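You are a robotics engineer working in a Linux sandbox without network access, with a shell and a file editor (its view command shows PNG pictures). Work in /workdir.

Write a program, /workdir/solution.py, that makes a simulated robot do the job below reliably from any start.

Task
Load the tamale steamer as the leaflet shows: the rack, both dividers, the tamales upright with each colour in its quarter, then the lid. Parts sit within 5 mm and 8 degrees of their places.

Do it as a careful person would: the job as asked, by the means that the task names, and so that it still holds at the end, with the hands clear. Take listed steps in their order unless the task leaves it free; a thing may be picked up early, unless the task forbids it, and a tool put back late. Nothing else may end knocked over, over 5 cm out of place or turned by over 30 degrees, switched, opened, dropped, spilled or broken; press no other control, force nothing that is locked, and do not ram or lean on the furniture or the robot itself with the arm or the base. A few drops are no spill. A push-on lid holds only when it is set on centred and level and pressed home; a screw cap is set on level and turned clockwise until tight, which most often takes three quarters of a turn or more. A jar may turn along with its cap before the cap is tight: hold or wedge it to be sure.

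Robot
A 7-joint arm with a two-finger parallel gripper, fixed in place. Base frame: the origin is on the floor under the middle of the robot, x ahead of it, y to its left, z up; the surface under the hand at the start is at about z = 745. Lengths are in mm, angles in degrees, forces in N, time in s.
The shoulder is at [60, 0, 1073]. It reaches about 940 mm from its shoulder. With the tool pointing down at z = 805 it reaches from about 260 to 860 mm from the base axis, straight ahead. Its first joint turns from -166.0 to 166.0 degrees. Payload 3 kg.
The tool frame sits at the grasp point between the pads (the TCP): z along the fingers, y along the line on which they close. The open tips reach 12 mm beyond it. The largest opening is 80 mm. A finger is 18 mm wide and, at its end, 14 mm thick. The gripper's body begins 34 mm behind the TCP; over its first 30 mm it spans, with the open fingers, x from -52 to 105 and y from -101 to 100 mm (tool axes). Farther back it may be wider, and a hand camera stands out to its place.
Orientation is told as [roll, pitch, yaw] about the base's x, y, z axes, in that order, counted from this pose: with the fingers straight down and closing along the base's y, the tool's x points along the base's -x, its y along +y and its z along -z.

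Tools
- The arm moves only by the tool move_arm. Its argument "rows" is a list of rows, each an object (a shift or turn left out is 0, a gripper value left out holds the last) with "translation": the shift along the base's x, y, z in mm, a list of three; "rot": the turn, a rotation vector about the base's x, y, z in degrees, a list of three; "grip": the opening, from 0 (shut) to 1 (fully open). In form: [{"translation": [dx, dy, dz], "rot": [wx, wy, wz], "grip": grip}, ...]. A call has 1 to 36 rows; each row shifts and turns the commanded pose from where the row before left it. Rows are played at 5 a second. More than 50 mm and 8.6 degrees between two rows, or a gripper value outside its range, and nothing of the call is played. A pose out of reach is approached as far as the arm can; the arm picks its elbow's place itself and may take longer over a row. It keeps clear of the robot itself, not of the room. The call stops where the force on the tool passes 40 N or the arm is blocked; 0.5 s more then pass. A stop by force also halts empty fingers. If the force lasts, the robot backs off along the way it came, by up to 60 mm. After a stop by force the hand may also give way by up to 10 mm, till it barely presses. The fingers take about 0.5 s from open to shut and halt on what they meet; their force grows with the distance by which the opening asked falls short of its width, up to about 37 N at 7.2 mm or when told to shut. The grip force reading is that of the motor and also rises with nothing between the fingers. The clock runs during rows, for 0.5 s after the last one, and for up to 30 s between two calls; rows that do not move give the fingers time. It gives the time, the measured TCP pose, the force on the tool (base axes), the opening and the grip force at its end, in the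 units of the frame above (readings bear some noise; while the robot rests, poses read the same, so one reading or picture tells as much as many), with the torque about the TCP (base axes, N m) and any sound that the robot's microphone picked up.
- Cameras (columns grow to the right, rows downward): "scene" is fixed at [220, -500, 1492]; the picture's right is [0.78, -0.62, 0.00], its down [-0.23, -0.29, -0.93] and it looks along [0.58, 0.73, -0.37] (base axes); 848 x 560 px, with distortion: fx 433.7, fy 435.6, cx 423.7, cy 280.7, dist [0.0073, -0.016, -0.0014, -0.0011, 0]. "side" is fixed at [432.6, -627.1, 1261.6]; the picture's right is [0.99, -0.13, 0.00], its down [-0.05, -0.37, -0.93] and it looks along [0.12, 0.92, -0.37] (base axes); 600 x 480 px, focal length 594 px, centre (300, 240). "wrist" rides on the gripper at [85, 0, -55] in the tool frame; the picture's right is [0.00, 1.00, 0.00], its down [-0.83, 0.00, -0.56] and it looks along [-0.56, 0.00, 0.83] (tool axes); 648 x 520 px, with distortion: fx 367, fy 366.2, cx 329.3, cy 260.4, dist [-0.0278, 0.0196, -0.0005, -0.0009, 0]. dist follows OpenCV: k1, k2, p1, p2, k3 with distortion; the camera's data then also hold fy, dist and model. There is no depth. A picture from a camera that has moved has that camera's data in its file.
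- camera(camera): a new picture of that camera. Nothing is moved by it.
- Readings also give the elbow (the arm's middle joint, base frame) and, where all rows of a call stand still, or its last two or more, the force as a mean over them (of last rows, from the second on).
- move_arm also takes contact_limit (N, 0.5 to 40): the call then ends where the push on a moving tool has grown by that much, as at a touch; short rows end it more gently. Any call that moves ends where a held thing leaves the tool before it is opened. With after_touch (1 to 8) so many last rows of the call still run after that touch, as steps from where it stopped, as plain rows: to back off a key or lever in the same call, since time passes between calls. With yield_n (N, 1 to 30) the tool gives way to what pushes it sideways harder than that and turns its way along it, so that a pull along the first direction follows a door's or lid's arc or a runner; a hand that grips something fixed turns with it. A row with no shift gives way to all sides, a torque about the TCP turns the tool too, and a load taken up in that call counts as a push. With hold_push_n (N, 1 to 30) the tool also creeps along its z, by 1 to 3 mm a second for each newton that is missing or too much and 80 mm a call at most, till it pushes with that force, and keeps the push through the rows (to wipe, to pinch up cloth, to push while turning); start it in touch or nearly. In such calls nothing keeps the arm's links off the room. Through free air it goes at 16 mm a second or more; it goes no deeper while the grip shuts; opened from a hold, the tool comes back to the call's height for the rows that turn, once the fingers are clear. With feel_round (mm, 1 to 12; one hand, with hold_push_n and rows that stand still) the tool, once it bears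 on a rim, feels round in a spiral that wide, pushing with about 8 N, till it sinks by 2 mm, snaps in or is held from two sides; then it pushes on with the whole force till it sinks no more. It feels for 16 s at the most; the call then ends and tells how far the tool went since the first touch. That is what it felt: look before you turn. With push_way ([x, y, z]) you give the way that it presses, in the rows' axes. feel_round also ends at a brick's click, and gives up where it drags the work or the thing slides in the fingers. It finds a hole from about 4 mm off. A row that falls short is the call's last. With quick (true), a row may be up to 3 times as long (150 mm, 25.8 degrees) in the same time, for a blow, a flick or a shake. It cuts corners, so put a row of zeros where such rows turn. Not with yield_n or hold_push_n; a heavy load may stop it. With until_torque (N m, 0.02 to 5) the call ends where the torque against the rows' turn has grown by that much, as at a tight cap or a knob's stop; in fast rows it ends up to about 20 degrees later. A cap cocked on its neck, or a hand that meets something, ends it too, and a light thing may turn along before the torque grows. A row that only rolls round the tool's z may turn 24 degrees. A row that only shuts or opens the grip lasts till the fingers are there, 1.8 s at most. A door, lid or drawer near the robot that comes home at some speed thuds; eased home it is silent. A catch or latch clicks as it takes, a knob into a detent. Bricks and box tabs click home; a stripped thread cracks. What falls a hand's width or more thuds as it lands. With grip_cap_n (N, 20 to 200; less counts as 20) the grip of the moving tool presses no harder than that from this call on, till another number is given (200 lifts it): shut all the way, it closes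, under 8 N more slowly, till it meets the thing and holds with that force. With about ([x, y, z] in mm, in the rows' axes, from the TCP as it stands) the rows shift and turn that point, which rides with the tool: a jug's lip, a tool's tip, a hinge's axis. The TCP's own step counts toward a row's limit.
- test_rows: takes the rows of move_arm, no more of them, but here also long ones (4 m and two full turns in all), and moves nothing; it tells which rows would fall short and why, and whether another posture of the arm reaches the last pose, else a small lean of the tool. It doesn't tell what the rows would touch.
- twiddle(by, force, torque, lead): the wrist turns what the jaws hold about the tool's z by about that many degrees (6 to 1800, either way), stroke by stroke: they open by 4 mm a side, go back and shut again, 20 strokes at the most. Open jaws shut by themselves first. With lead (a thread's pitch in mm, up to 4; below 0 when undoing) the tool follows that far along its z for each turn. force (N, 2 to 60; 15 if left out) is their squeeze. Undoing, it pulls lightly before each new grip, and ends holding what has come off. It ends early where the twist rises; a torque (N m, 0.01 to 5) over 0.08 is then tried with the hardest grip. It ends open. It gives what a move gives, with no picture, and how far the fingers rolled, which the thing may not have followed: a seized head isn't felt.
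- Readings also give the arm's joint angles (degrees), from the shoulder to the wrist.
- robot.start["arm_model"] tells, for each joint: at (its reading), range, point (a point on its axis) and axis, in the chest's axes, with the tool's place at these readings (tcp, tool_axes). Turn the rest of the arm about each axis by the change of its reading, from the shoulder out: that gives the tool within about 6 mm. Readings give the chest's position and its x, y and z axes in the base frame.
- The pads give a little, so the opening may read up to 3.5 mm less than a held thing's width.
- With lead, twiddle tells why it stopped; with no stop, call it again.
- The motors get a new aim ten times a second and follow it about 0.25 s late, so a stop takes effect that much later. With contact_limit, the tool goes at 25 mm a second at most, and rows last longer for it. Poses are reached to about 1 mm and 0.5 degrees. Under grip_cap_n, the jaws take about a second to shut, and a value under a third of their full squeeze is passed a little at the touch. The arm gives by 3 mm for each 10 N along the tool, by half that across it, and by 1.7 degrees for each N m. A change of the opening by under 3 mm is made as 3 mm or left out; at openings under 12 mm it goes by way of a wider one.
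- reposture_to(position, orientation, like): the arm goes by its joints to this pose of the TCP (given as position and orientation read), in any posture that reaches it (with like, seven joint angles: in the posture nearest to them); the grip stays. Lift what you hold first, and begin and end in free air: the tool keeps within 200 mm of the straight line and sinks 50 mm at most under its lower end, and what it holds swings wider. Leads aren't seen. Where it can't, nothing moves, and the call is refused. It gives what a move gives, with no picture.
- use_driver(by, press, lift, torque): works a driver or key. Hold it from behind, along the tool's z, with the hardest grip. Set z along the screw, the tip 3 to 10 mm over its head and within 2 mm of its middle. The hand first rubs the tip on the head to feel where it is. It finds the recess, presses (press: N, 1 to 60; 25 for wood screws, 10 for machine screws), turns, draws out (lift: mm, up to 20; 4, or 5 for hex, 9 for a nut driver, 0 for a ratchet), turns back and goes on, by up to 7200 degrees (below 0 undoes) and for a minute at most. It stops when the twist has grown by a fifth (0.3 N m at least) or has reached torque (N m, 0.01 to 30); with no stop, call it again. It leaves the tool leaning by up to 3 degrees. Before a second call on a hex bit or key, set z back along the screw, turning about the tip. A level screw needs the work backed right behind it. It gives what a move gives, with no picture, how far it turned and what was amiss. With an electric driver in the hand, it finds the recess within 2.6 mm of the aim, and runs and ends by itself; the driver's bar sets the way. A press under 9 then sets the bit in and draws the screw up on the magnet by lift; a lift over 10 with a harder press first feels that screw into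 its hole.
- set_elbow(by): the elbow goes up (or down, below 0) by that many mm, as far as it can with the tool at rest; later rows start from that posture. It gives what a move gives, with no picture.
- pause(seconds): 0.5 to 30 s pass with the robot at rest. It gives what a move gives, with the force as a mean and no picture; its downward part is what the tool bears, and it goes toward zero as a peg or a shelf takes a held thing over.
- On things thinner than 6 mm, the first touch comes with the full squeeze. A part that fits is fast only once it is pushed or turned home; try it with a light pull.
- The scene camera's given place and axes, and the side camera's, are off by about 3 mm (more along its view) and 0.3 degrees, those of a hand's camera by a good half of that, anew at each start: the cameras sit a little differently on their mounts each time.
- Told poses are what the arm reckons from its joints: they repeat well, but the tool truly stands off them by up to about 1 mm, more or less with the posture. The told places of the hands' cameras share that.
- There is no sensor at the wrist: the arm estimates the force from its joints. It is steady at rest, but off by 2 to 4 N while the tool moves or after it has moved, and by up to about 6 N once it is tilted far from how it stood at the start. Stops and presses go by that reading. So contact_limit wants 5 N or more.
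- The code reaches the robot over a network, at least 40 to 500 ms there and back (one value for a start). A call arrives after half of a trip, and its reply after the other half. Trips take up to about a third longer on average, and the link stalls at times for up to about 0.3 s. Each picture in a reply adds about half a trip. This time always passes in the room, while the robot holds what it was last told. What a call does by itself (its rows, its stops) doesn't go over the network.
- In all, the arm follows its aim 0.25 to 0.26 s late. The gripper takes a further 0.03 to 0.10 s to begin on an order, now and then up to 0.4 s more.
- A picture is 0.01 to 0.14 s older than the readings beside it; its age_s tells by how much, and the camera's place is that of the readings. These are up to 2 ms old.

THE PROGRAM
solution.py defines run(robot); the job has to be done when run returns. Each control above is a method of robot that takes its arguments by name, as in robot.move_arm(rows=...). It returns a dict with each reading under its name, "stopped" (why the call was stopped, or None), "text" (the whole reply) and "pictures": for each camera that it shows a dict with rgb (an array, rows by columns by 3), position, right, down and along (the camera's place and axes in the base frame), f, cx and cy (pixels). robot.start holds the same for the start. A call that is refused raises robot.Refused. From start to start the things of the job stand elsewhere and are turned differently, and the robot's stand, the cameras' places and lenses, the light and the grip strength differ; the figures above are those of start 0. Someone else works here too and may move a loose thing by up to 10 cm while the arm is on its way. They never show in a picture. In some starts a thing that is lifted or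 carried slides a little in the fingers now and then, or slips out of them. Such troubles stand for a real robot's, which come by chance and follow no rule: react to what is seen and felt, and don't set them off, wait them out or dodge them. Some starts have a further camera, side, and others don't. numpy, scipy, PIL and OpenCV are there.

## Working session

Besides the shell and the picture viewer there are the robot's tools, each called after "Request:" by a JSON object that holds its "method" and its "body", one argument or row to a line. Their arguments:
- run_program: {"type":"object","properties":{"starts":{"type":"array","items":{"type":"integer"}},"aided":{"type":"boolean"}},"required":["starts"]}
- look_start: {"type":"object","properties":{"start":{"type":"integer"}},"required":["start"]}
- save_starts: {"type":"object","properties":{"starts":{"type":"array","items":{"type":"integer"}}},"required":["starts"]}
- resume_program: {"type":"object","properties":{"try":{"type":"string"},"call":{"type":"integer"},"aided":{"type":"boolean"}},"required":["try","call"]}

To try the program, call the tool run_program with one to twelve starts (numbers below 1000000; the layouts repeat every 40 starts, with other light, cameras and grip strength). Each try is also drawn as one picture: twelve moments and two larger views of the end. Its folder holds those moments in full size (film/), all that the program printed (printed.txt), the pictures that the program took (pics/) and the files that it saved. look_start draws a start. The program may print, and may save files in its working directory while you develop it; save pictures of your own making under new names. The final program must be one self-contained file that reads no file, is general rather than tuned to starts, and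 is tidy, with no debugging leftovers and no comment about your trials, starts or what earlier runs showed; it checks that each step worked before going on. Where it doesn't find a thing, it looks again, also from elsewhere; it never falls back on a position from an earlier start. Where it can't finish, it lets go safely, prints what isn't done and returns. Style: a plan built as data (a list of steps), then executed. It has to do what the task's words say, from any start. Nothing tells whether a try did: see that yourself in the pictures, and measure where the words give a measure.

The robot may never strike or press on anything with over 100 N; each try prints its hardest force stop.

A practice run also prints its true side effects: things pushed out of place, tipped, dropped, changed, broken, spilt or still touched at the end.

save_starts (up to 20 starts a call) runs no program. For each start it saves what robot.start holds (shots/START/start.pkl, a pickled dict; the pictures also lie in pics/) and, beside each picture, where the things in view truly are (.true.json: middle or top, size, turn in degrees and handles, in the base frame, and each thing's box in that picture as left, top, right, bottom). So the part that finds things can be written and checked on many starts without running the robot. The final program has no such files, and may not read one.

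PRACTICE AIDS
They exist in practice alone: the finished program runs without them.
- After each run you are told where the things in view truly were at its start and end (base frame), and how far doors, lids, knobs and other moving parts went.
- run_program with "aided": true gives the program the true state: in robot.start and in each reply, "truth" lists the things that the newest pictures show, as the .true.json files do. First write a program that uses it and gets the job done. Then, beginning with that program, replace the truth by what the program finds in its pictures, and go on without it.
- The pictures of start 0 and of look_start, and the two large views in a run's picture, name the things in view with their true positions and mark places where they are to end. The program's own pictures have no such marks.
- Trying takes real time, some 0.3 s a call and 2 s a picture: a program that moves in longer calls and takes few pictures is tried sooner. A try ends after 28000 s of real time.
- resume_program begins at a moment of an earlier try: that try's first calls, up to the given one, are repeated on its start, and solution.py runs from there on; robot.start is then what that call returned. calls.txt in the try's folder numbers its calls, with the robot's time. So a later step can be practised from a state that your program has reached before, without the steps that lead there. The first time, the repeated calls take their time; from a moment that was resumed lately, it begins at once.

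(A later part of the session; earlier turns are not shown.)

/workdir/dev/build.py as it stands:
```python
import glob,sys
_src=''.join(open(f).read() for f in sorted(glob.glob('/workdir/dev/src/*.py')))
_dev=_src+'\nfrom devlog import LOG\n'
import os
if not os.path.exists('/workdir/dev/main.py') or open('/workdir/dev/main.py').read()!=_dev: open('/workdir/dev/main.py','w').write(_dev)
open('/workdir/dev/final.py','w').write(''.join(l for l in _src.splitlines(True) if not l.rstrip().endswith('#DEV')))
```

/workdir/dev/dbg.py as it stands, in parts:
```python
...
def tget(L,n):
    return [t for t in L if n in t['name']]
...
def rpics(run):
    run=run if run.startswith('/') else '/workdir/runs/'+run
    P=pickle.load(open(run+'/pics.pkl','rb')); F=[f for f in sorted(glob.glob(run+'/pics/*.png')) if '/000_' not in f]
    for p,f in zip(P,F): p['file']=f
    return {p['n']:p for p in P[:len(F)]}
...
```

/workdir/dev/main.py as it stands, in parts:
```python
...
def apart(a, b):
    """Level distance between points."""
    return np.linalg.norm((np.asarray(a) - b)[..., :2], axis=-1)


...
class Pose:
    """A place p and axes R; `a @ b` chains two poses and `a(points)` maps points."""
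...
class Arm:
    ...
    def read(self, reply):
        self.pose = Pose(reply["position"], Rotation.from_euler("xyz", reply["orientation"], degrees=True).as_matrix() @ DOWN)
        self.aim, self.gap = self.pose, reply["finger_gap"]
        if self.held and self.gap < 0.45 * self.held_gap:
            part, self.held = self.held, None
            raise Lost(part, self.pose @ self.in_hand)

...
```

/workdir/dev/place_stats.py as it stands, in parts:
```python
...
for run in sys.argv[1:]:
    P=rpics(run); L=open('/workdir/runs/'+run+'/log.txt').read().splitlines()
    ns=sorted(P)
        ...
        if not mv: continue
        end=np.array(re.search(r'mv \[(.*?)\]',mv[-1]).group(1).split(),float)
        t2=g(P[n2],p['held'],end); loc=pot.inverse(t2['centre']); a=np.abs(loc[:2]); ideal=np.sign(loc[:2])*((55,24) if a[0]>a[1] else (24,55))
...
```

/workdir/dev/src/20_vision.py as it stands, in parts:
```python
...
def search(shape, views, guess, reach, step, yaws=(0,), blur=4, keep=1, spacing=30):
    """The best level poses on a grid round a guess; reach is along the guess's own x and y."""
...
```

```bash
cd /workdir/dev; cat > t3.py <<'EOF'
from dbg import *
import re
for run in sorted(glob.glob('/workdir/runs/01[46]_*')):
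    P=rpics(run); L=open(run+'/log.txt').read().splitlines(); out=[]
    for n,p in P.items():
        if not(p['held'] and 'tamale' in p['held'] and any(f['tag']=='pot' for f in p.get('fits',[]))): continue
        tool=Pose(*p['tool']); t=min(tget(p['truth'],'frozen'),key=lambda x:apart(x['centre'],tool.p))
        G=[l for l in L if "'grip': 0}" in l and int(l[1:l.index(']')])<n][-1]
        g0=float(re.search(r'gap ([\d.]+)',G).group(1)); z0=float(re.search(r'mv \[(.*?)\]',G).group(1).split()[2])
        o0=z0-(854 if z0>849.5 else 845)
        out.append(f"{g0-p['gap']:.1f}/{tool.p[2]-t['centre'][2]-50-o0:.1f}")
    print(run[14:],' '.join(out))
EOF
python3 t3.py; grep -h mount ../runs/016*/log.txt
```

```text
014_start0 0.0/-0.4 0.0/0.2 0.0/0.1 0.0/-0.5 0.0/-0.1 0.0/0.0
014_start1 
014_start21 0.0/0.0 0.0/-0.1 0.0/0.5 0.0/0.0 0.0/-0.2 0.0/-0.3 0.0/-0.3 1.3/1.6
014_start3 3.4/6.2
014_start4 0.0/-0.2
014_start6 0.0/-0.6 0.1/-0.3 0.0/-0.1 0.0/-0.6 0.0/-0.1 0.0/-0.8 0.0/0.1 0.0/-1.0
016_start0 0.0/0.2 0.0/0.7 0.2/0.2 0.9/1.0 2.2/3.8 0.0/0.4 0.0/-0.2 0.0/-0.4
016_start10 
016_start12 0.0/-0.1 0.0/-0.5 0.0/0.2 0.0/-0.1 0.0/-0.8 0.0/0.0 0.0/-0.7 0.0/-0.4
016_start13 -0.1/0.2 0.0/-0.6 0.0/-1.0 0.0/-0.2 0.0/0.7 0.0/-0.2 0.0/-0.4 0.0/0.1 0.0/-27.9
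016_start22 0.0/-0.3 0.0/0.5 0.0/-0.2 0.2/-0.2 0.0/0.1 0.0/-0.5 0.0/0.0 0.0/-0.5
016_start3 0.0/0.4
016_start4 0.0/-0.1 0.0/-0.1 0.0/0.0 0.0/-0.5 0.0/0.1 0.1/0.5 0.1/-0.2 0.0/-0.1
016_start6 0.0/-0.5 0.0/0.4 0.0/-0.1 0.0/-0.1 0.0/-0.2 0.0/-0.8 0.0/-0.8 0.0/-0.4
[36] mount [ 1.  -1.  -1.3] [-0.   0.1  0. ] 0.38
[35] mount [-0.3  0.9 -2.1] [-0.1  0.1  0. ] 0.22
[23] mount [-2.8  0.7 -0.5] [ 0.  -0.1 -0. ] 0.15
[35] mount [1.3 0.1 1. ] [-0.   0.1  0. ] 0.38
[22] mount [-0.1 -2.2  0.2] [0.1 0.  0. ] 0.42
[21] mount [-0.   0.5 -2.1] [-0.1  0.1  0. ] 0.31
[22] mount [-0.8 -0.4 -1.8] [-0.1 -0.   0. ] 0.39
[36] mount [0.  0.1 2.6] [ 0.   0.1 -0. ] 0.55
```

```bash
cd /workdir; for s in 0 4 13 22 12 6; do grep -A14 "hover lid" runs/016_start$s/log.txt | grep -e "lid" -e "pot" -e "STOP" | cut -c1-175 ; grep "check lid" runs/016_start$s/log.txt | cut -c1-150; done | sed 's/yaw [-0-9.]* //; s/dyaw [-0-9.]* //' | awk '!s[$0]++'
```

```text
[306] hover lid [805.7  68.6 777.5] tilt 0.0 | true [-0.3  2.6  0.5] tilt 0 moved [-0.2 -0.8 -0.5]
[314] held lid [577.7 300.1 937.7] tilt 0.3 | true [-1.3  2.1  3.7] tilt 0 slid [-0.5  0.6 -3.1] [0.1 0.2 0. ]
[314] pot [577.6 299.8 821.5] tilt 0.0 | true [-0.4  1.8  0.5] tilt 0 moved [-0.5 -0.   0. ] q 0.36
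[316]   mv [579.  299.3 925.5] err [ 0.3 -0.1 11.1] 0.41 F [ 0.4  0.8 -2.4] gap 30.80 {'contact_limit': 7.0} STOP stopped in row 8: the force on the tool changed by as much as
[322] check lid [579.5 299.7 906. ] tilt 0.2 | true [-0.5  1.7  1. ] tilt 0 inpot [  1.1   1.  128.5] -30.0
[331] hover lid [834.5 105.8 777.5] tilt 0.0 | true [ 0.5 -0.2  0.5] tilt 0 moved [-2.8  1.7 -0.2]
[332] grip lid load 5.89 [ 0.  0. 43.] 697.09 157.22
[334] hover lid [834.6 105.6 777.5] tilt 0.0 | true [ 0.6 -0.4  0.5] tilt 0 moved [ 0.1 -0.2  0. ]
[342] held lid [605.8 334.5 931.5] tilt 0.2 | true [-0.2 -0.5  2.5] tilt 0 slid [-0.4  0.5  3.4] [-0.1  0.2 -0. ]
[342] pot [605.  334.8 821.5] tilt 0.0 | true [ 0.  -1.2  0.5] tilt 0 moved [-1.2 -0.3  0. ] q 0.29
[344]   mv [606.4 336.3 930.6] err [-0.2  0.7  9.7] 0.27 F [-0.1 -0.3 -1.3] gap 30.20 {'contact_limit': 7.0} STOP stopped in row 7: the force on the tool changed by as much as
[350] check lid [607.1 335.6 904.8] tilt 0.1 | true [ 1.1 -0.4 -0.2] tilt 0 inpot [  0.2   1.1 127.3] -30.0
[333] hover lid [622.4  99.5 777.5] tilt 0.0 | true [0.4 1.5 0.5] tilt 0 moved [-0.3  1.8  0.8]
[341] held lid [461.4 409.2 936.2] tilt 0.8 | true [-1.6  2.2  1.2] tilt 1 slid [-0.8  1.3 -2. ] [ 0.1 -0.3 -0. ]
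[341] pot [463.3 405.3 821.5] tilt 0.0 | true [ 0.3 -1.7  0.5] tilt 0 moved [ 0.6 -2.8  0. ] q 0.27
[343]   mv [464.4 408.1 924.3] err [0.3 0.4 8.8] 0.31 F [ 0.7 -0.4  2.7] gap 31.00 {'contact_limit': 7.0} STOP stopped in row 8: the force on the tool changed by as much as wa
[349] check lid [462.9 407.6 904. ] tilt 0.4 | true [-2.1  1.6 -1. ] tilt 0 inpot [  0.6  -0.2 126.5] 0.0
[316] hover lid [799.5 140.5 777.5] tilt 0.0 | true [ 0.5 -0.5  0.5] tilt 0 moved [ 1.7  1.5 -2.2]
[324] held lid [568.3 368.  935.6] tilt 0.1 | true [-0.7 -1.   1.6] tilt 0 slid [-0.2  0.6 -1.4] [-0.1 -0.1  0. ]
[324] pot [570.4 366.  821.5] tilt 0.0 | true [ 1.4 -4.   0.5] tilt 0 moved [ 1.4 -1.9  0. ] q 0.28
[326]   mv [571.2 367.8 925.4] err [ 1.6 -0.3  9.3] 0.41 F [ 0.1  1.5 -1.4] gap 31.00 {'contact_limit': 7.0} STOP stopped in row 8: the force on the tool changed by as much as
[332] check lid [571.  366.6 905.2] tilt 0.3 | true [ 0.  -1.4  0.2] tilt 0 inpot [  2.3   0.5 127.7] -30.0
[406] hover lid [801.2  72.4 777.5] tilt 0.0 | true [2.2 1.4 0.5] tilt 0 moved [1.2 3.6 4.4]
[414] held lid [516.6 290.5 936.4] tilt 0.8 | true [0.6 2.5 2.4] tilt 0 slid [ 0.9  0.4 -2. ] [-0.2 -0.4  0. ]
[414] pot [517.  290.3 821.5] tilt 0.0 | true [1.  0.3 0.5] tilt 0 moved [ 0.3 -0.5  0. ] q 0.33
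[416]   mv [517.8 292.  924.9] err [0.3 0.7 9.4] 0.31 F [-3.2 -3.5 -0.2] gap 31.30 {'contact_limit': 7.0} STOP stopped in row 8: the force on the tool changed by as much as wa
[422] check lid [516.4 290.8 904.9] tilt 0.4 | true [ 0.4  1.8 -0.1] tilt 0 inpot [ -0.1  -0.1 127.4] -30.0
[310] hover lid [765.4 103.  779.9] tilt 0.6 | true [ 1.4 -3.   2.9] tilt 0 moved [-0.5 -0.3 -2.2]
[318] held lid [536.2 331.1 936.8] tilt 0.2 | true [ 1.2 -1.9  3.8] tilt 0 slid [ 0.3 -1.3 -1.6] [ 0.   0.3 -0. ]
[318] pot [535.3 332.5 821.5] tilt 0.0 | true [ 1.3 -2.5  0.5] tilt 0 moved [ 0.4 -0.3  0. ] q 0.39
[320]   mv [534.4 333.7 926.8] err [ 0.2 -0.2 10.9] 0.22 F [-1.4 -0.9  0.9] gap 31.00 {'contact_limit': 7.0} STOP stopped in row 8: the force on the tool changed by as much as
[326] check lid [534.7 332.6 906.1] tilt 0.5 | true [ 0.7 -2.4  1.1] tilt 0 inpot [  0.1  -0.1 128.6] 30.0
```

```bash
cd /workdir; grep -v world runs/016_start3/log.txt | sed -n '/second green/,$p' | head -42 | cut -c1-200; echo; grep -v world runs/016_start10/log.txt | sed -n '/lower divider in/,$p' | head -48 | cut -c1-200
```

```text
[105] == stand the second green tamale in
[106] grip green tamale lay 13.05 [ 0.  0. 22.] 680.17 28.45
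[107]   mv [818.4 259.3 838.9] err [-0.2  0.  -0.1] 0.47 F [-0.5 -1.6  0.9] gap 79.70   
[108] hover green tamale [839.3 280.7 764. ] yaw -0.0 tilt 90.0 | true [0.3 1.7 0. ] dyaw -44.0 tilt 90 moved [0.3 2.2 0. ]
[109]   mv [818.2 259.5 838.7] err [-0.2  0.2 -0.2] 0.34 F [ 0.  -1.   1.9] gap 51.60 {'grip': 52}  
[110]   mv [820.6 260.3 798.7] err [ 0.9 -0.4 -0.3] 0.29 F [ 0.3 -1.2  2.1] gap 51.60   
[111]   mv [819.6 261.7 763.6] err [ 0.6  0.3 -0.4] 0.13 F [-0.5 -0.3  1.7] gap 51.60 {'contact_limit': 7.0}  
[112]   mv [819.4 261.9 763.9] err [-0.2  0.2  0.3] 0.12 F [-0.7  0.4  1. ] gap 37.00 {'grip': 0}  
[113]   mv [819.6 261.  794.1] err [-0.4 -0.3  0.2] 0.00 F [-0.5 -0.6  0.2] gap 37.00   
[115]   mv [819.4 260.4 931.7] err [ 605.6 -248.6   98.7] 76.73 F [-0.5 -1.5  0.9] gap 0.00  STOP stopped in row 11: the held thing left the tool; the commanded pose is now the measured one  heard sto
[115] SETBACK the green tamale slipped out of the fingers
[116]   mv [819.2 260.1 971.6] err [-0.2 -0.3 -0.1] 0.00 F [-0.8 -1.9  0.7] gap 0.00   
[117] grip green tamale lay 13.14 [ 0.  0. 22.] 681.10 27.84
[118]   mv [821.2 260.3 859.7] err [ 1.8 -0.1 20.7] 0.82 F [-7.7 -3.7 31.4] gap 0.00   
[118] SETBACK the arm did not get where it should (out of reach)
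[119]   mv [819.1 260.4 878.3] err [ -2.1   0.1 -21.4] 0.76 F [-1.2  0.1  1. ] gap 0.00   
[119] FURTHER the arm did not get where it should (out of reach)
[120]   mv [819.2 260.7 918.6] err [0.1 0.3 0.3] 0.00 F [-0.1 -1.1  1.3] gap 0.00   
[121] grip green tamale lay 13.14 [ 0.  0. 22.] 681.10 27.84
[122]   mv [821.9 260.1 859.8] err [ 2.5 -0.3 20.8] 0.72 F [-7.2 -3.7 30.5] gap 0.00   
[122] SETBACK the arm did not get where it should (out of reach)
[123]   mv [819.5 260.1 879.5] err [ -2.4   0.  -20.3] 0.76 F [-0.8 -0.2  1.2] gap 0.00   
[123] FURTHER the arm did not get where it should (out of reach)
[124]   mv [819.3 260.4 919.2] err [-0.2  0.3 -0.3] 0.00 F [ 0.3 -0.4  0.5] gap 0.00   
[125] grip green tamale lay 13.14 [ 0.  0. 22.] 681.10 27.84
[126]   mv [821.5 260.5 859.8] err [ 2.1  0.1 20.8] 0.77 F [-7.2 -4.4 31.9] gap 0.00   
[126] SETBACK the arm did not get where it should (out of reach)
[127]   mv [819.6 260.3 878.7] err [ -1.9  -0.2 -21.1] 0.80 F [-0.7 -0.6  0.1] gap 0.00   
[127] FURTHER the arm did not get where it should (out of reach)
[128]   mv [819.5 260.6 918.6] err [-0.1  0.3 -0.1] 0.00 F [-0.6 -0.6  1.4] gap 0.00   
[129] grip green tamale lay 13.14 [ 0.  0. 22.] 681.10 27.84
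[130]   mv [821.1 260.5 859.6] err [ 1.7  0.1 20.6] 0.81 F [-8.4 -4.7 31.5] gap 0.00   
[130] SETBACK the arm did not get where it should (out of reach)
[131]   mv [819.5 260.3 879.1] err [ -1.6  -0.2 -20.5] 0.80 F [-0.3 -1.2 -0.3] gap 0.00   
[131] FURTHER the arm did not get where it should (out of reach)
[132]   mv [819.5 260.3 919.3] err [0.  0.  0.2] 0.00 F [ 0.  -1.3  1.2] gap 0.00   
[133] grip green tamale lay 13.14 [ 0.  0. 22.] 681.10 27.84
[134]   mv [821.3 260.  859.8] err [ 1.9 -0.4 20.8] 1.13 F [-8.  -4.5 32.7] gap 0.00   
[134] SETBACK the arm did not get where it should (out of reach)
[135]   mv [819.6 260.2 878.8] err [ -1.7   0.2 -21. ] 0.81 F [-0.4 -0.8  1.3] gap 0.00   
[135] FURTHER the arm did not get where it should (out of reach)
[136]   mv [819.2 260.4 918.8] err [-0.4  0.2  0. ] 0.00 F [-0.2 -0.9  0.5] gap 0.00   

[58] == put the lower divider in
[59] grip lower divider load 5.99 [ 0.  0. 81.] 697.55 72.24
[60]   mv [405.1 648.7 918.9] err [ 0.3  0.1 -0.1] 0.16 F [-0.9 -0.3  0.6] gap 79.80   
[61] hover lower divider [418.5 697.8 799. ] yaw -44.8 tilt 0.0 | true [-2.5  1.8  0. ] dyaw 0.2 tilt 0 moved [-0.4 -0.3  0. ]
[62]   mv [405.2 648.7 919. ] err [0.1 0.  0.1] 0.00 F [-0.9 -0.2  0.8] gap 21.60 {'grip': 22}  
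[63]   mv [418.  697.9 869.8] err [-0.5  0.1 -0.2] 0.20 F [ 0.1 -0.1  0.1] gap 21.60   
[64]   mv [418.7 697.5 834.8] err [ 0.2 -0.3 -0.2] 0.20 F [-1.  -0.5  2. ] gap 21.60 {'contact_limit': 7.0}  
[65]   mv [418.9 697.6 835.2] err [0.2 0.1 0.4] 0.36 F [-0.4  0.3  2.5] gap 1.90 {'grip': 0}  
[66]   mv [418.6 697.4 864.8] err [-0.3 -0.2 -0.4] 0.14 F [-1.8 -0.9 -0.2] gap 1.90   
[68]   mv [418.4 697.6 894.4] err [-184.6  290.6  -97.6] 0.36 F [-2.  -2.2  2.1] gap 0.00  STOP stopped in row 3: the held thing left the tool; the commanded pose is now the measured one  stopped in r
[68] SETBACK the lower divider slipped out of the fingers
[69]   mv [418.2 697.7 934.6] err [-0.2  0.1  0.2] 0.00 F [ 0.1 -1.1  0.7] gap 0.00   
[70] grip lower divider load 5.25 [ 0.  0. 81.] 696.75 72.26
[71]   mv [403.6 648.  919.1] err [-0.2 -0.2  0.1] 0.20 F [0.4 0.1 2.2] gap 0.00   
[72]   mv [403.6 648.  919.1] err [0. 0. 0.] 0.10 F [1.2 0.  2.6] gap 80.00 {'grip': 80.0}  
[73] hover lower divider [416.4 697.1 799. ] yaw -45.1 tilt 2.6 | true [-2.6  1.1 -0. ] dyaw -0.1 tilt 3 moved [-0.1  0.8  0. ]
[74]   mv [403.6 648.  919. ] err [ 0.   0.  -0.1] 0.00 F [ 1.2 -0.3  2.5] gap 21.80 {'grip': 22}  
[75]   mv [414.2 695.  870.1] err [0.1 0.2 0.2] 0.31 F [ 0.2 -0.6 -0.4] gap 21.80   
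[76]   mv [415.1 695.5 835.5] err [-0.1 -0.4  0.6] 0.31 F [-0.1 -0.6  1. ] gap 21.80 {'contact_limit': 7.0}  
[77]   mv [415.7 696.  834.1] err [ 0.6  0.5 -1.4] 0.14 F [ 0.4 -0.3  0.9] gap 1.90 {'grip': 0}  
[78]   mv [415.  695.4 864.6] err [0.3 0.3 0.5] 0.10 F [-0.9 -0.3  0.3] gap 1.90   
[80]   mv [414.4 695.2 986.2] err [-188.6  288.2   -5.8] 2.60 F [-2.1 -2.3 -1.1] gap 0.00  STOP stopped in row 8: the held thing left the tool; the commanded pose is now the measured one  stopped in r
[80] SETBACK the lower divider slipped out of the fingers
[81]   mv [ 414.5  694.9 1026.4] err [ 0.1 -0.3  0.2] 0.10 F [-1.5 -1.6  1.3] gap 0.00   
[82] grip lower divider load 5.17 [ 0.  0. 81.] 696.42 72.10
[83]   mv [402.5 648.4 918.8] err [-0.4  0.1 -0.2] 0.17 F [0.3 0.1 0. ] gap 0.00   
[84]   mv [402.6 648.4 918.7] err [ 0.1  0.  -0.1] 0.00 F [0.4 0.1 0.2] gap 80.00 {'grip': 80.0}  
[85] hover lower divider NONE 
[87]   mv [ 404.6  675.3 1031.9] err [ 0.4  0.3 -0.2] 0.23 F [-2.   1.   0.6] gap 80.00   
[88] relocated lower divider [425.9 692.6 799. ] yaw -43.2 tilt 0.0 | true [-10.1 -27.4  -9. ] dyaw 1.8 tilt 40
[89] grip lower divider load 5.57 [ 0.  0. 81.] 695.93 74.67
[90]   mv [413.4 642.6 918.1] err [ 0.  -0.1 -0.9] 0.31 F [0.5 0.3 1.6] gap 80.00   
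[91] hover lower divider NONE 
[93]   mv [ 413.8  669.7 1032.7] err [ 1.  -0.3  0.6] 0.36 F [0.7 0.5 1.8] gap 80.00   
[94] relocated lower divider [431.4 687.9 799. ] yaw -43.4 tilt 0.0 | true [ -4.6 -32.1  -9. ] dyaw 1.6 tilt 40
[95] grip lower divider load 5.19 [ 0.  0. 81.] 694.39 75.01
[96]   mv [418.7 637.9 919.3] err [ 0.  -0.2  0.3] 0.33 F [-1.1 -0.9  2.5] gap 80.00   
[97] hover lower divider NONE 
[99]   mv [ 419.   665.3 1032.6] err [ 0.9 -0.2  0.5] 0.21 F [-0.5 -2.3 -0.2] gap 80.00   
[100] relocated lower divider [432.5 686.8 799. ] yaw -43.6 tilt 0.0 | true [ -3.5 -33.2  -9. ] dyaw 1.4 tilt 40
[101] grip lower divider load 5.07 [ 0.  0. 81.] 693.91 74.87
[102]   mv [419.4 637.  919.6] err [-0.1  0.   0.6] 0.55 F [-1.1  0.2  0. ] gap 80.00   
[103] hover lower divider NONE 
[105]   mv [ 419.5  664.3 1032.7] err [ 0.4 -0.1  0.6] 0.27 F [-0.3 -1.2  1.3] gap 80.00   
[106] relocated lower divider [432.5 687.1 799. ] yaw -43.1 tilt 0.0 | true [ -3.5 -32.9  -9. ] dyaw 1.9 tilt 40
[107] grip lower divider load 5.14 [ 0.  0. 81.] 694.21 75.32
[108]   mv [419.4 637.1 919.1] err [-0.5 -0.1  0.1] 0.32 F [ 0.5 -1.6  1.4] gap 80.00   
[109] hover lower divider NONE 
```

```bash
cd /workdir; wc -l dev/src/*; cat dev/src/10_geometry.py dev/src/20_vision.py
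```

```text
   95 dev/src/10_geometry.py
  225 dev/src/20_vision.py
  102 dev/src/30_parts.py
  228 dev/src/35_find.py
  138 dev/src/40_hand.py
  189 dev/src/45_things.py
  111 dev/src/50_arm.py
  571 dev/src/60_job.py
 1659 total
import itertools
from dataclasses import dataclass

import cv2
import numpy as np
from scipy.optimize import least_squares
from scipy.spatial import cKDTree
from scipy.spatial.transform import Rotation

# ---------------------------------------------------------------- geometry
# Lengths are in mm, angles in degrees. A part's own frame lies in the middle of its foot, z up.

UP = np.array([0.0, 0.0, 1.0])


def unit(vector):
    return vector / (np.linalg.norm(vector, axis=-1, keepdims=True) + 1e-12)


def turn(vector):
    """Rotation matrix of a rotation vector."""
    return Rotation.from_rotvec(vector, degrees=True).as_matrix()


def turn_of(matrix):
    """Rotation vector of a rotation matrix."""
    return Rotation.from_matrix(matrix).as_rotvec(degrees=True)


def about_z(angle):
    return turn([0.0, 0.0, angle])


def direction(angle):
    return about_z(angle)[:, 0]


def heading(vector):
    return np.degrees(np.arctan2(vector[1], vector[0]))


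def wrap(angle, period=360.0):
    return (angle + period / 2) % period - period / 2


def apart(a, b):
    """Level distance between points."""
    return np.linalg.norm((np.asarray(a) - b)[..., :2], axis=-1)


def swing(a, b):
    """The shortest rotation that takes the direction a to b."""
    axis = np.cross(a, b)
    return turn(unit(axis) * np.degrees(np.arctan2(np.linalg.norm(axis), a @ b)))


class Pose:
    """A place p and axes R; `a @ b` chains two poses and `a(points)` maps points."""

    def __init__(self, p=(0, 0, 0), R=np.eye(3)):
        self.p, self.R = np.array(p, float), np.array(R, float)

    def __matmul__(self, other):
        return Pose(self(other.p), self.R @ other.R)

    def __call__(self, points):
        return np.asarray(points, float) @ self.R.T + self.p

    @property
    def inverse(self):
        return Pose(-self.p @ self.R, self.R.T)

    @property
    def axis(self):
        return self.R[:, 2]

    @property
    def yaw(self):
        return heading(swing(self.axis, UP) @ self.R[:, 0])

    @property
    def tilt(self):
        return np.degrees(np.arccos(np.clip(self.axis[2], -1, 1)))

    def shifted(self, shift):
        return Pose(self.p + shift, self.R)

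    def nudged(self, change):
        """Shifted by the first three numbers and turned by the last three, in the outer axes."""
        return Pose(self.p + change[:3], turn(change[3:]) @ self.R)

    def change_to(self, other):
        return np.r_[other.p - self.p, turn_of(other.R @ self.R.T)]


# ---------------------------------------------------------------- pictures

# Regions in the plane of log(red / green) and log(blue / green).
HUES = {
    "green": ((-0.02, -0.58), (-0.02, -2.5), (-2.5, -2.5), (-2.5, -0.2), (-0.3, -0.2)),
    "red": ((0.46, -0.02), (0.56, 0.11), (0.72, 0.14), (2.5, 0.3), (2.5, -1.2), (0.66, -0.7), (0.45, -0.35)),
    "pink": ((0.28, 0.06), (0.47, 0.02), (0.56, 0.12), (0.72, 0.15), (2.5, 0.4), (2.5, 1.5), (0.22, 1.5)),
    "yellow": ((0.02, -0.58), (0.27, -0.68), (0.58, -0.95), (1.0, -2.9), (0.02, -2.9)),
    "husk": ((-0.16, -0.17), (0.03, -0.07), (0.46, -0.52), (0.36, -0.7), (0.0, -0.53)),
    "blue": ((-0.55, 0.1), (-0.12, 0.1), (-0.12, 0.5), (-0.55, 0.5)),
    "grey": ((-0.12, -0.14), (0.14, -0.14), (0.14, 0.16), (-0.12, 0.16)),
}
BOARD_HUE = (-0.23, 0.23)


def blurred(image, sigma):
    return cv2.GaussianBlur(image, (0, 0), sigma) if sigma else image


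class View:
    """A picture, its camera, and the feature maps that shapes are matched against."""

    def __init__(self, picture, hidden=(), mount=Pose(), cast=(0, 0)):
        self.rgb = np.asarray(picture["rgb"], np.float32)
        left, _, right = np.linalg.svd(np.array([picture[k] for k in ("right", "down", "along")], float).T)
        self.told = Pose(picture["position"], left @ right)
        self.camera = self.told @ mount
        self.focal = np.array([picture["f"], picture.get("fy", picture["f"])], float)
        self.centre = np.array([picture["cx"], picture["cy"]], float)
        self.lens = np.array(picture.get("dist", np.zeros(5)), float)
        self.cast, self.maps = cast, {}
        self.open = np.ones(self.rgb.shape[:2], np.float32)
        for corners in hidden:
            cv2.fillConvexPoly(self.open, cv2.convexHull(self.project(corners).astype(np.int32)), 0)
        self.open = cv2.erode(self.open, np.ones((7, 7)), borderValue=0)

    def project(self, points, camera=None):
        camera = camera or self.camera
        local = (points - camera.p) @ camera.R
        depth = np.maximum(local[..., 2], 1.0)
        x, y = (np.clip(local[..., i] / depth, -2, 2) for i in (0, 1))
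        k1, k2, p1, p2, _ = self.lens
        r2 = np.minimum(x * x + y * y, 1.6)
        gain = 1 + r2 * (k1 + r2 * k2) + 2 * (p1 * y + p2 * x)
        return np.stack([x * gain + p2 * r2, y * gain + p1 * r2], -1) * self.focal + self.centre

    def on_level(self, pixels, height):
        """Where the rays through the pixels meet a level plane."""
        flat = ((np.reshape(pixels, (-1, 1, 2)) - self.centre) / self.focal).astype(float)
        flat = cv2.undistortPoints(flat, np.eye(3), self.lens)[:, 0]
        rays = np.c_[flat, np.ones(len(flat))] @ self.camera.R.T
        return self.camera.p + rays * (height - self.camera.p[2]) / np.minimum(rays[:, 2:], -1e-3)

    def map(self, name, blur=0):
        """A feature map; its last channel tells where the picture is free of the fingers."""
        if (name, blur) not in self.maps:
            if blur:
                layers = blurred(self.map(name)[..., :-1], blur) * (np.hypot(1, blur) if name == "edges" else 1)
            else:
                layers = self._hue(name) if name in HUES else getattr(self, "_" + name)()
            self.maps[name, blur] = (np.dstack([layers, self.open]) * self.open[..., None]).astype(np.float32)
        return self.maps[name, blur]

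    def sample(self, name, blur, pixels):
        pixels = pixels.astype(np.float32)
        return cv2.remap(self.map(name, blur), pixels[..., 0], pixels[..., 1], cv2.INTER_LINEAR)

    def _edges(self):
        """Crests of the colour gradient, each as a vector at twice the gradient's angle."""
        image = blurred(np.log(self.rgb + 20), 0.7)
        gx, gy = (cv2.Sobel(image, cv2.CV_32F, dx, 1 - dx, scale=1 / 8) for dx in (1, 0))
        doubled = np.dstack([(gx * gx - gy * gy).sum(2), (2 * gx * gy).sum(2)])
        strength = np.linalg.norm(doubled, axis=2) ** 0.5
        around = blurred(strength, 2.2)
        crest = 2.0 * np.maximum(strength - around, 0) / (around + 0.03)
        return unit(doubled) * np.minimum(crest, 1.5)[..., None]

    def _light(self):
        return np.log(blurred(self.rgb, 0.6) + 20).mean(2)

    def _dark(self):
        grey = blurred(self.rgb.mean(2), 0.7)
        return np.clip(3.0 - 4.0 * grey / np.median(grey), 0, 1)

    def _hue(self, name):
        region = np.zeros((600, 600), np.float32)
        cv2.fillPoly(region, [np.round(300 + 100 * np.array(HUES[name])).astype(np.int32)], 1)
        return cv2.remap(blurred(region, 2.5), (300 + 100 * self.hues()).astype(np.float32), None, cv2.INTER_LINEAR)

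    def hues(self):
        levels = np.log(blurred(self.rgb, 0.6) + 4)
        return levels[..., ::2] - levels[..., 1:2] - self.cast

    def blobs(self, name, smallest, largest):
        """The middles of the patches of a hue."""
        _, _, stats, middles = cv2.connectedComponentsWithStats((self.map(name)[..., 0] > 0.5).astype(np.uint8))
        return middles[(stats[:, 4] >= smallest) & (stats[:, 4] <= largest)]


# ---------------------------------------------------------------- matching shapes to pictures
# A shape is a function of the eye's place in the part's frame. It lists what should be seen from
# there: Lines (edge points with their directions) and Patches (points on a feature map).

@dataclass
class Lines:
    points: np.ndarray
    along: np.ndarray
    weight: float = 1.0


@dataclass
class Patch:
    name: str
    points: np.ndarray
    weight: float = 1.0


def circle(radius, height, count, middle=0.0, span=360.0):
    angles = np.radians(middle + span * ((np.arange(count) + 0.5) / count - 0.5))
    return np.c_[radius * np.cos(angles), radius * np.sin(angles), np.full(count, float(height))]


def arc(*arguments, **keywords):
    points = circle(*arguments, **keywords)
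    return Lines(points, unit(np.cross(UP, points)))


def polyline(corners, step):
    corners = np.array(corners, float)
    points, along = [], []
    for a, b in zip(corners, corners[1:]):
        count = max(1, round(np.linalg.norm(b - a) / step))
        points += [a + (b - a) * (i + 0.5) / count for i in range(count)]
        along += [unit(b - a)] * count
    return Lines(np.array(points), np.array(along))


def flanks(profile, eye, step):
    """The two outlines of a turned body, given as (height, radius) pairs."""
    lines = []
    for side in (1, -1):
        corners = []
        for height, radius in profile:
            away = np.degrees(np.arccos(min(0.95, radius / (np.hypot(*eye[:2]) + 1e-6))))
            corners.append(radius * direction(heading(eye) + side * away) + height * UP)
        lines.append(polyline(corners, step))
    return lines


def responses(view, features, places, axes, blur):
    """For each feature and pose: how well each of its points agrees (0 to 1), and if it is in sight."""
    lines = [f for f in features if isinstance(f, Lines)]
    if lines:
        lines = [Lines(np.concatenate([f.points for f in lines]), np.concatenate([f.along for f in lines]))]
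    for feature in lines + [f for f in features if isinstance(f, Patch)]:
        points = feature.points @ axes.transpose(0, 2, 1) + places[:, None]
        pixels = view.project(points)
        if isinstance(feature, Lines):
            dx, dy = np.moveaxis(unit(view.project(points + feature.along @ axes.transpose(0, 2, 1)) - pixels), 2, 0)
            value = view.sample("edges", blur, pixels)
            yield feature, np.maximum(value[..., 0] * (dy * dy - dx * dx) - value[..., 1] * 2 * dx * dy, 0), value[..., 2]
        else:
            value = view.sample(feature.name, blur, pixels)
            yield feature, value[..., 0], value[..., 1]


def evidence(shape, views, guess, places, axes, blur):
    """How strongly the pictures speak for each of many poses near a guess."""
    total = np.zeros(len(places))
    for view in views:
        for feature, agrees, seen in responses(view, shape(guess.inverse(view.camera.p)), places, axes, blur):
            total += feature.weight * (agrees - 0.2 * seen * (feature.weight > 0)).sum(1)
    return total


def agreement(shape, views, pose, kind=None, share=0.4):
    """The mean agreement of a shape's lines (or patches of one kind), less if under `share` is in sight."""
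    found = expected = count = 0.0
    for view in views:
        features = [f for f in shape(pose.inverse(view.camera.p)) if getattr(f, "name", None) == kind and f.weight > 0]
        for _, agrees, seen in responses(view, features, pose.p[None], pose.R[None], 0.7):
            found, expected, count = found + agrees.sum(), expected + seen.sum(), count + seen.size
    return found / max(expected, share * count / len(views), 1.0)


def fit(shape, views, guess, spread, blurs=(4, 2, 0.7), frame=np.eye(3)):
    """Refines a pose, coarse to fine. spread: how far it may be off, as shifts and turns in `frame`."""
    random = np.random.default_rng(0)
    spread = np.array(spread, float)
    best, scatter = np.zeros(6), np.eye(6)

    def changes(trials):
        return (trials[:, :3] * spread[:3]) @ frame.T, (trials[:, 3:] * spread[3:]) @ frame.T

    for blur in blurs:
        current = guess.nudged(np.concatenate(changes(best[None]), 1)[0])
        for _ in range(6):
            trials = best + random.standard_normal((160, 6)) @ np.linalg.cholesky(scatter).T
            trials[0] = best
            shifts, turns = changes(trials)
            score = evidence(shape, views, current, guess.p + shifts, turn(turns) @ guess.R, blur)
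            elite = trials[np.argsort(0.25 * (trials ** 2) @ (spread > 0) - score)[:16]]
            scatter = 0.25 * scatter + 0.75 * (elite - best).T @ (elite - best) / len(elite) + 1e-6 * np.eye(6)
            best = elite[:8].mean(0)
        scatter = scatter * 4 + 0.003 * np.eye(6)
    return guess.nudged(np.concatenate(changes(best[None]), 1)[0])


def search(shape, views, guess, reach, step, yaws=(0,), blur=4, keep=1, spacing=30):
    """The best level poses on a grid round a guess; reach is along the guess's own x and y."""
    x, y = np.meshgrid(*(np.arange(-r, r + 1e-6, step) for r in reach))
    places = guess(np.c_[x.ravel(), y.ravel(), np.zeros(x.size)])
    scores = np.zeros((len(yaws), len(places)))
    for row, yaw in zip(scores, yaws):
        turned = Pose(guess.p, about_z(yaw) @ guess.R)
        for start in range(0, len(places), 4000):
            row[start:start + 4000] = evidence(shape, views, turned, places[start:start + 4000], turned.R[None], blur)
    found = []
    for _ in range(keep):
        i, j = np.unravel_index(scores.argmax(), scores.shape)
        found.append(Pose(places[j], about_z(yaws[i]) @ guess.R))
        scores[:, apart(places, places[j]) < spacing] = -np.inf
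    return found
```

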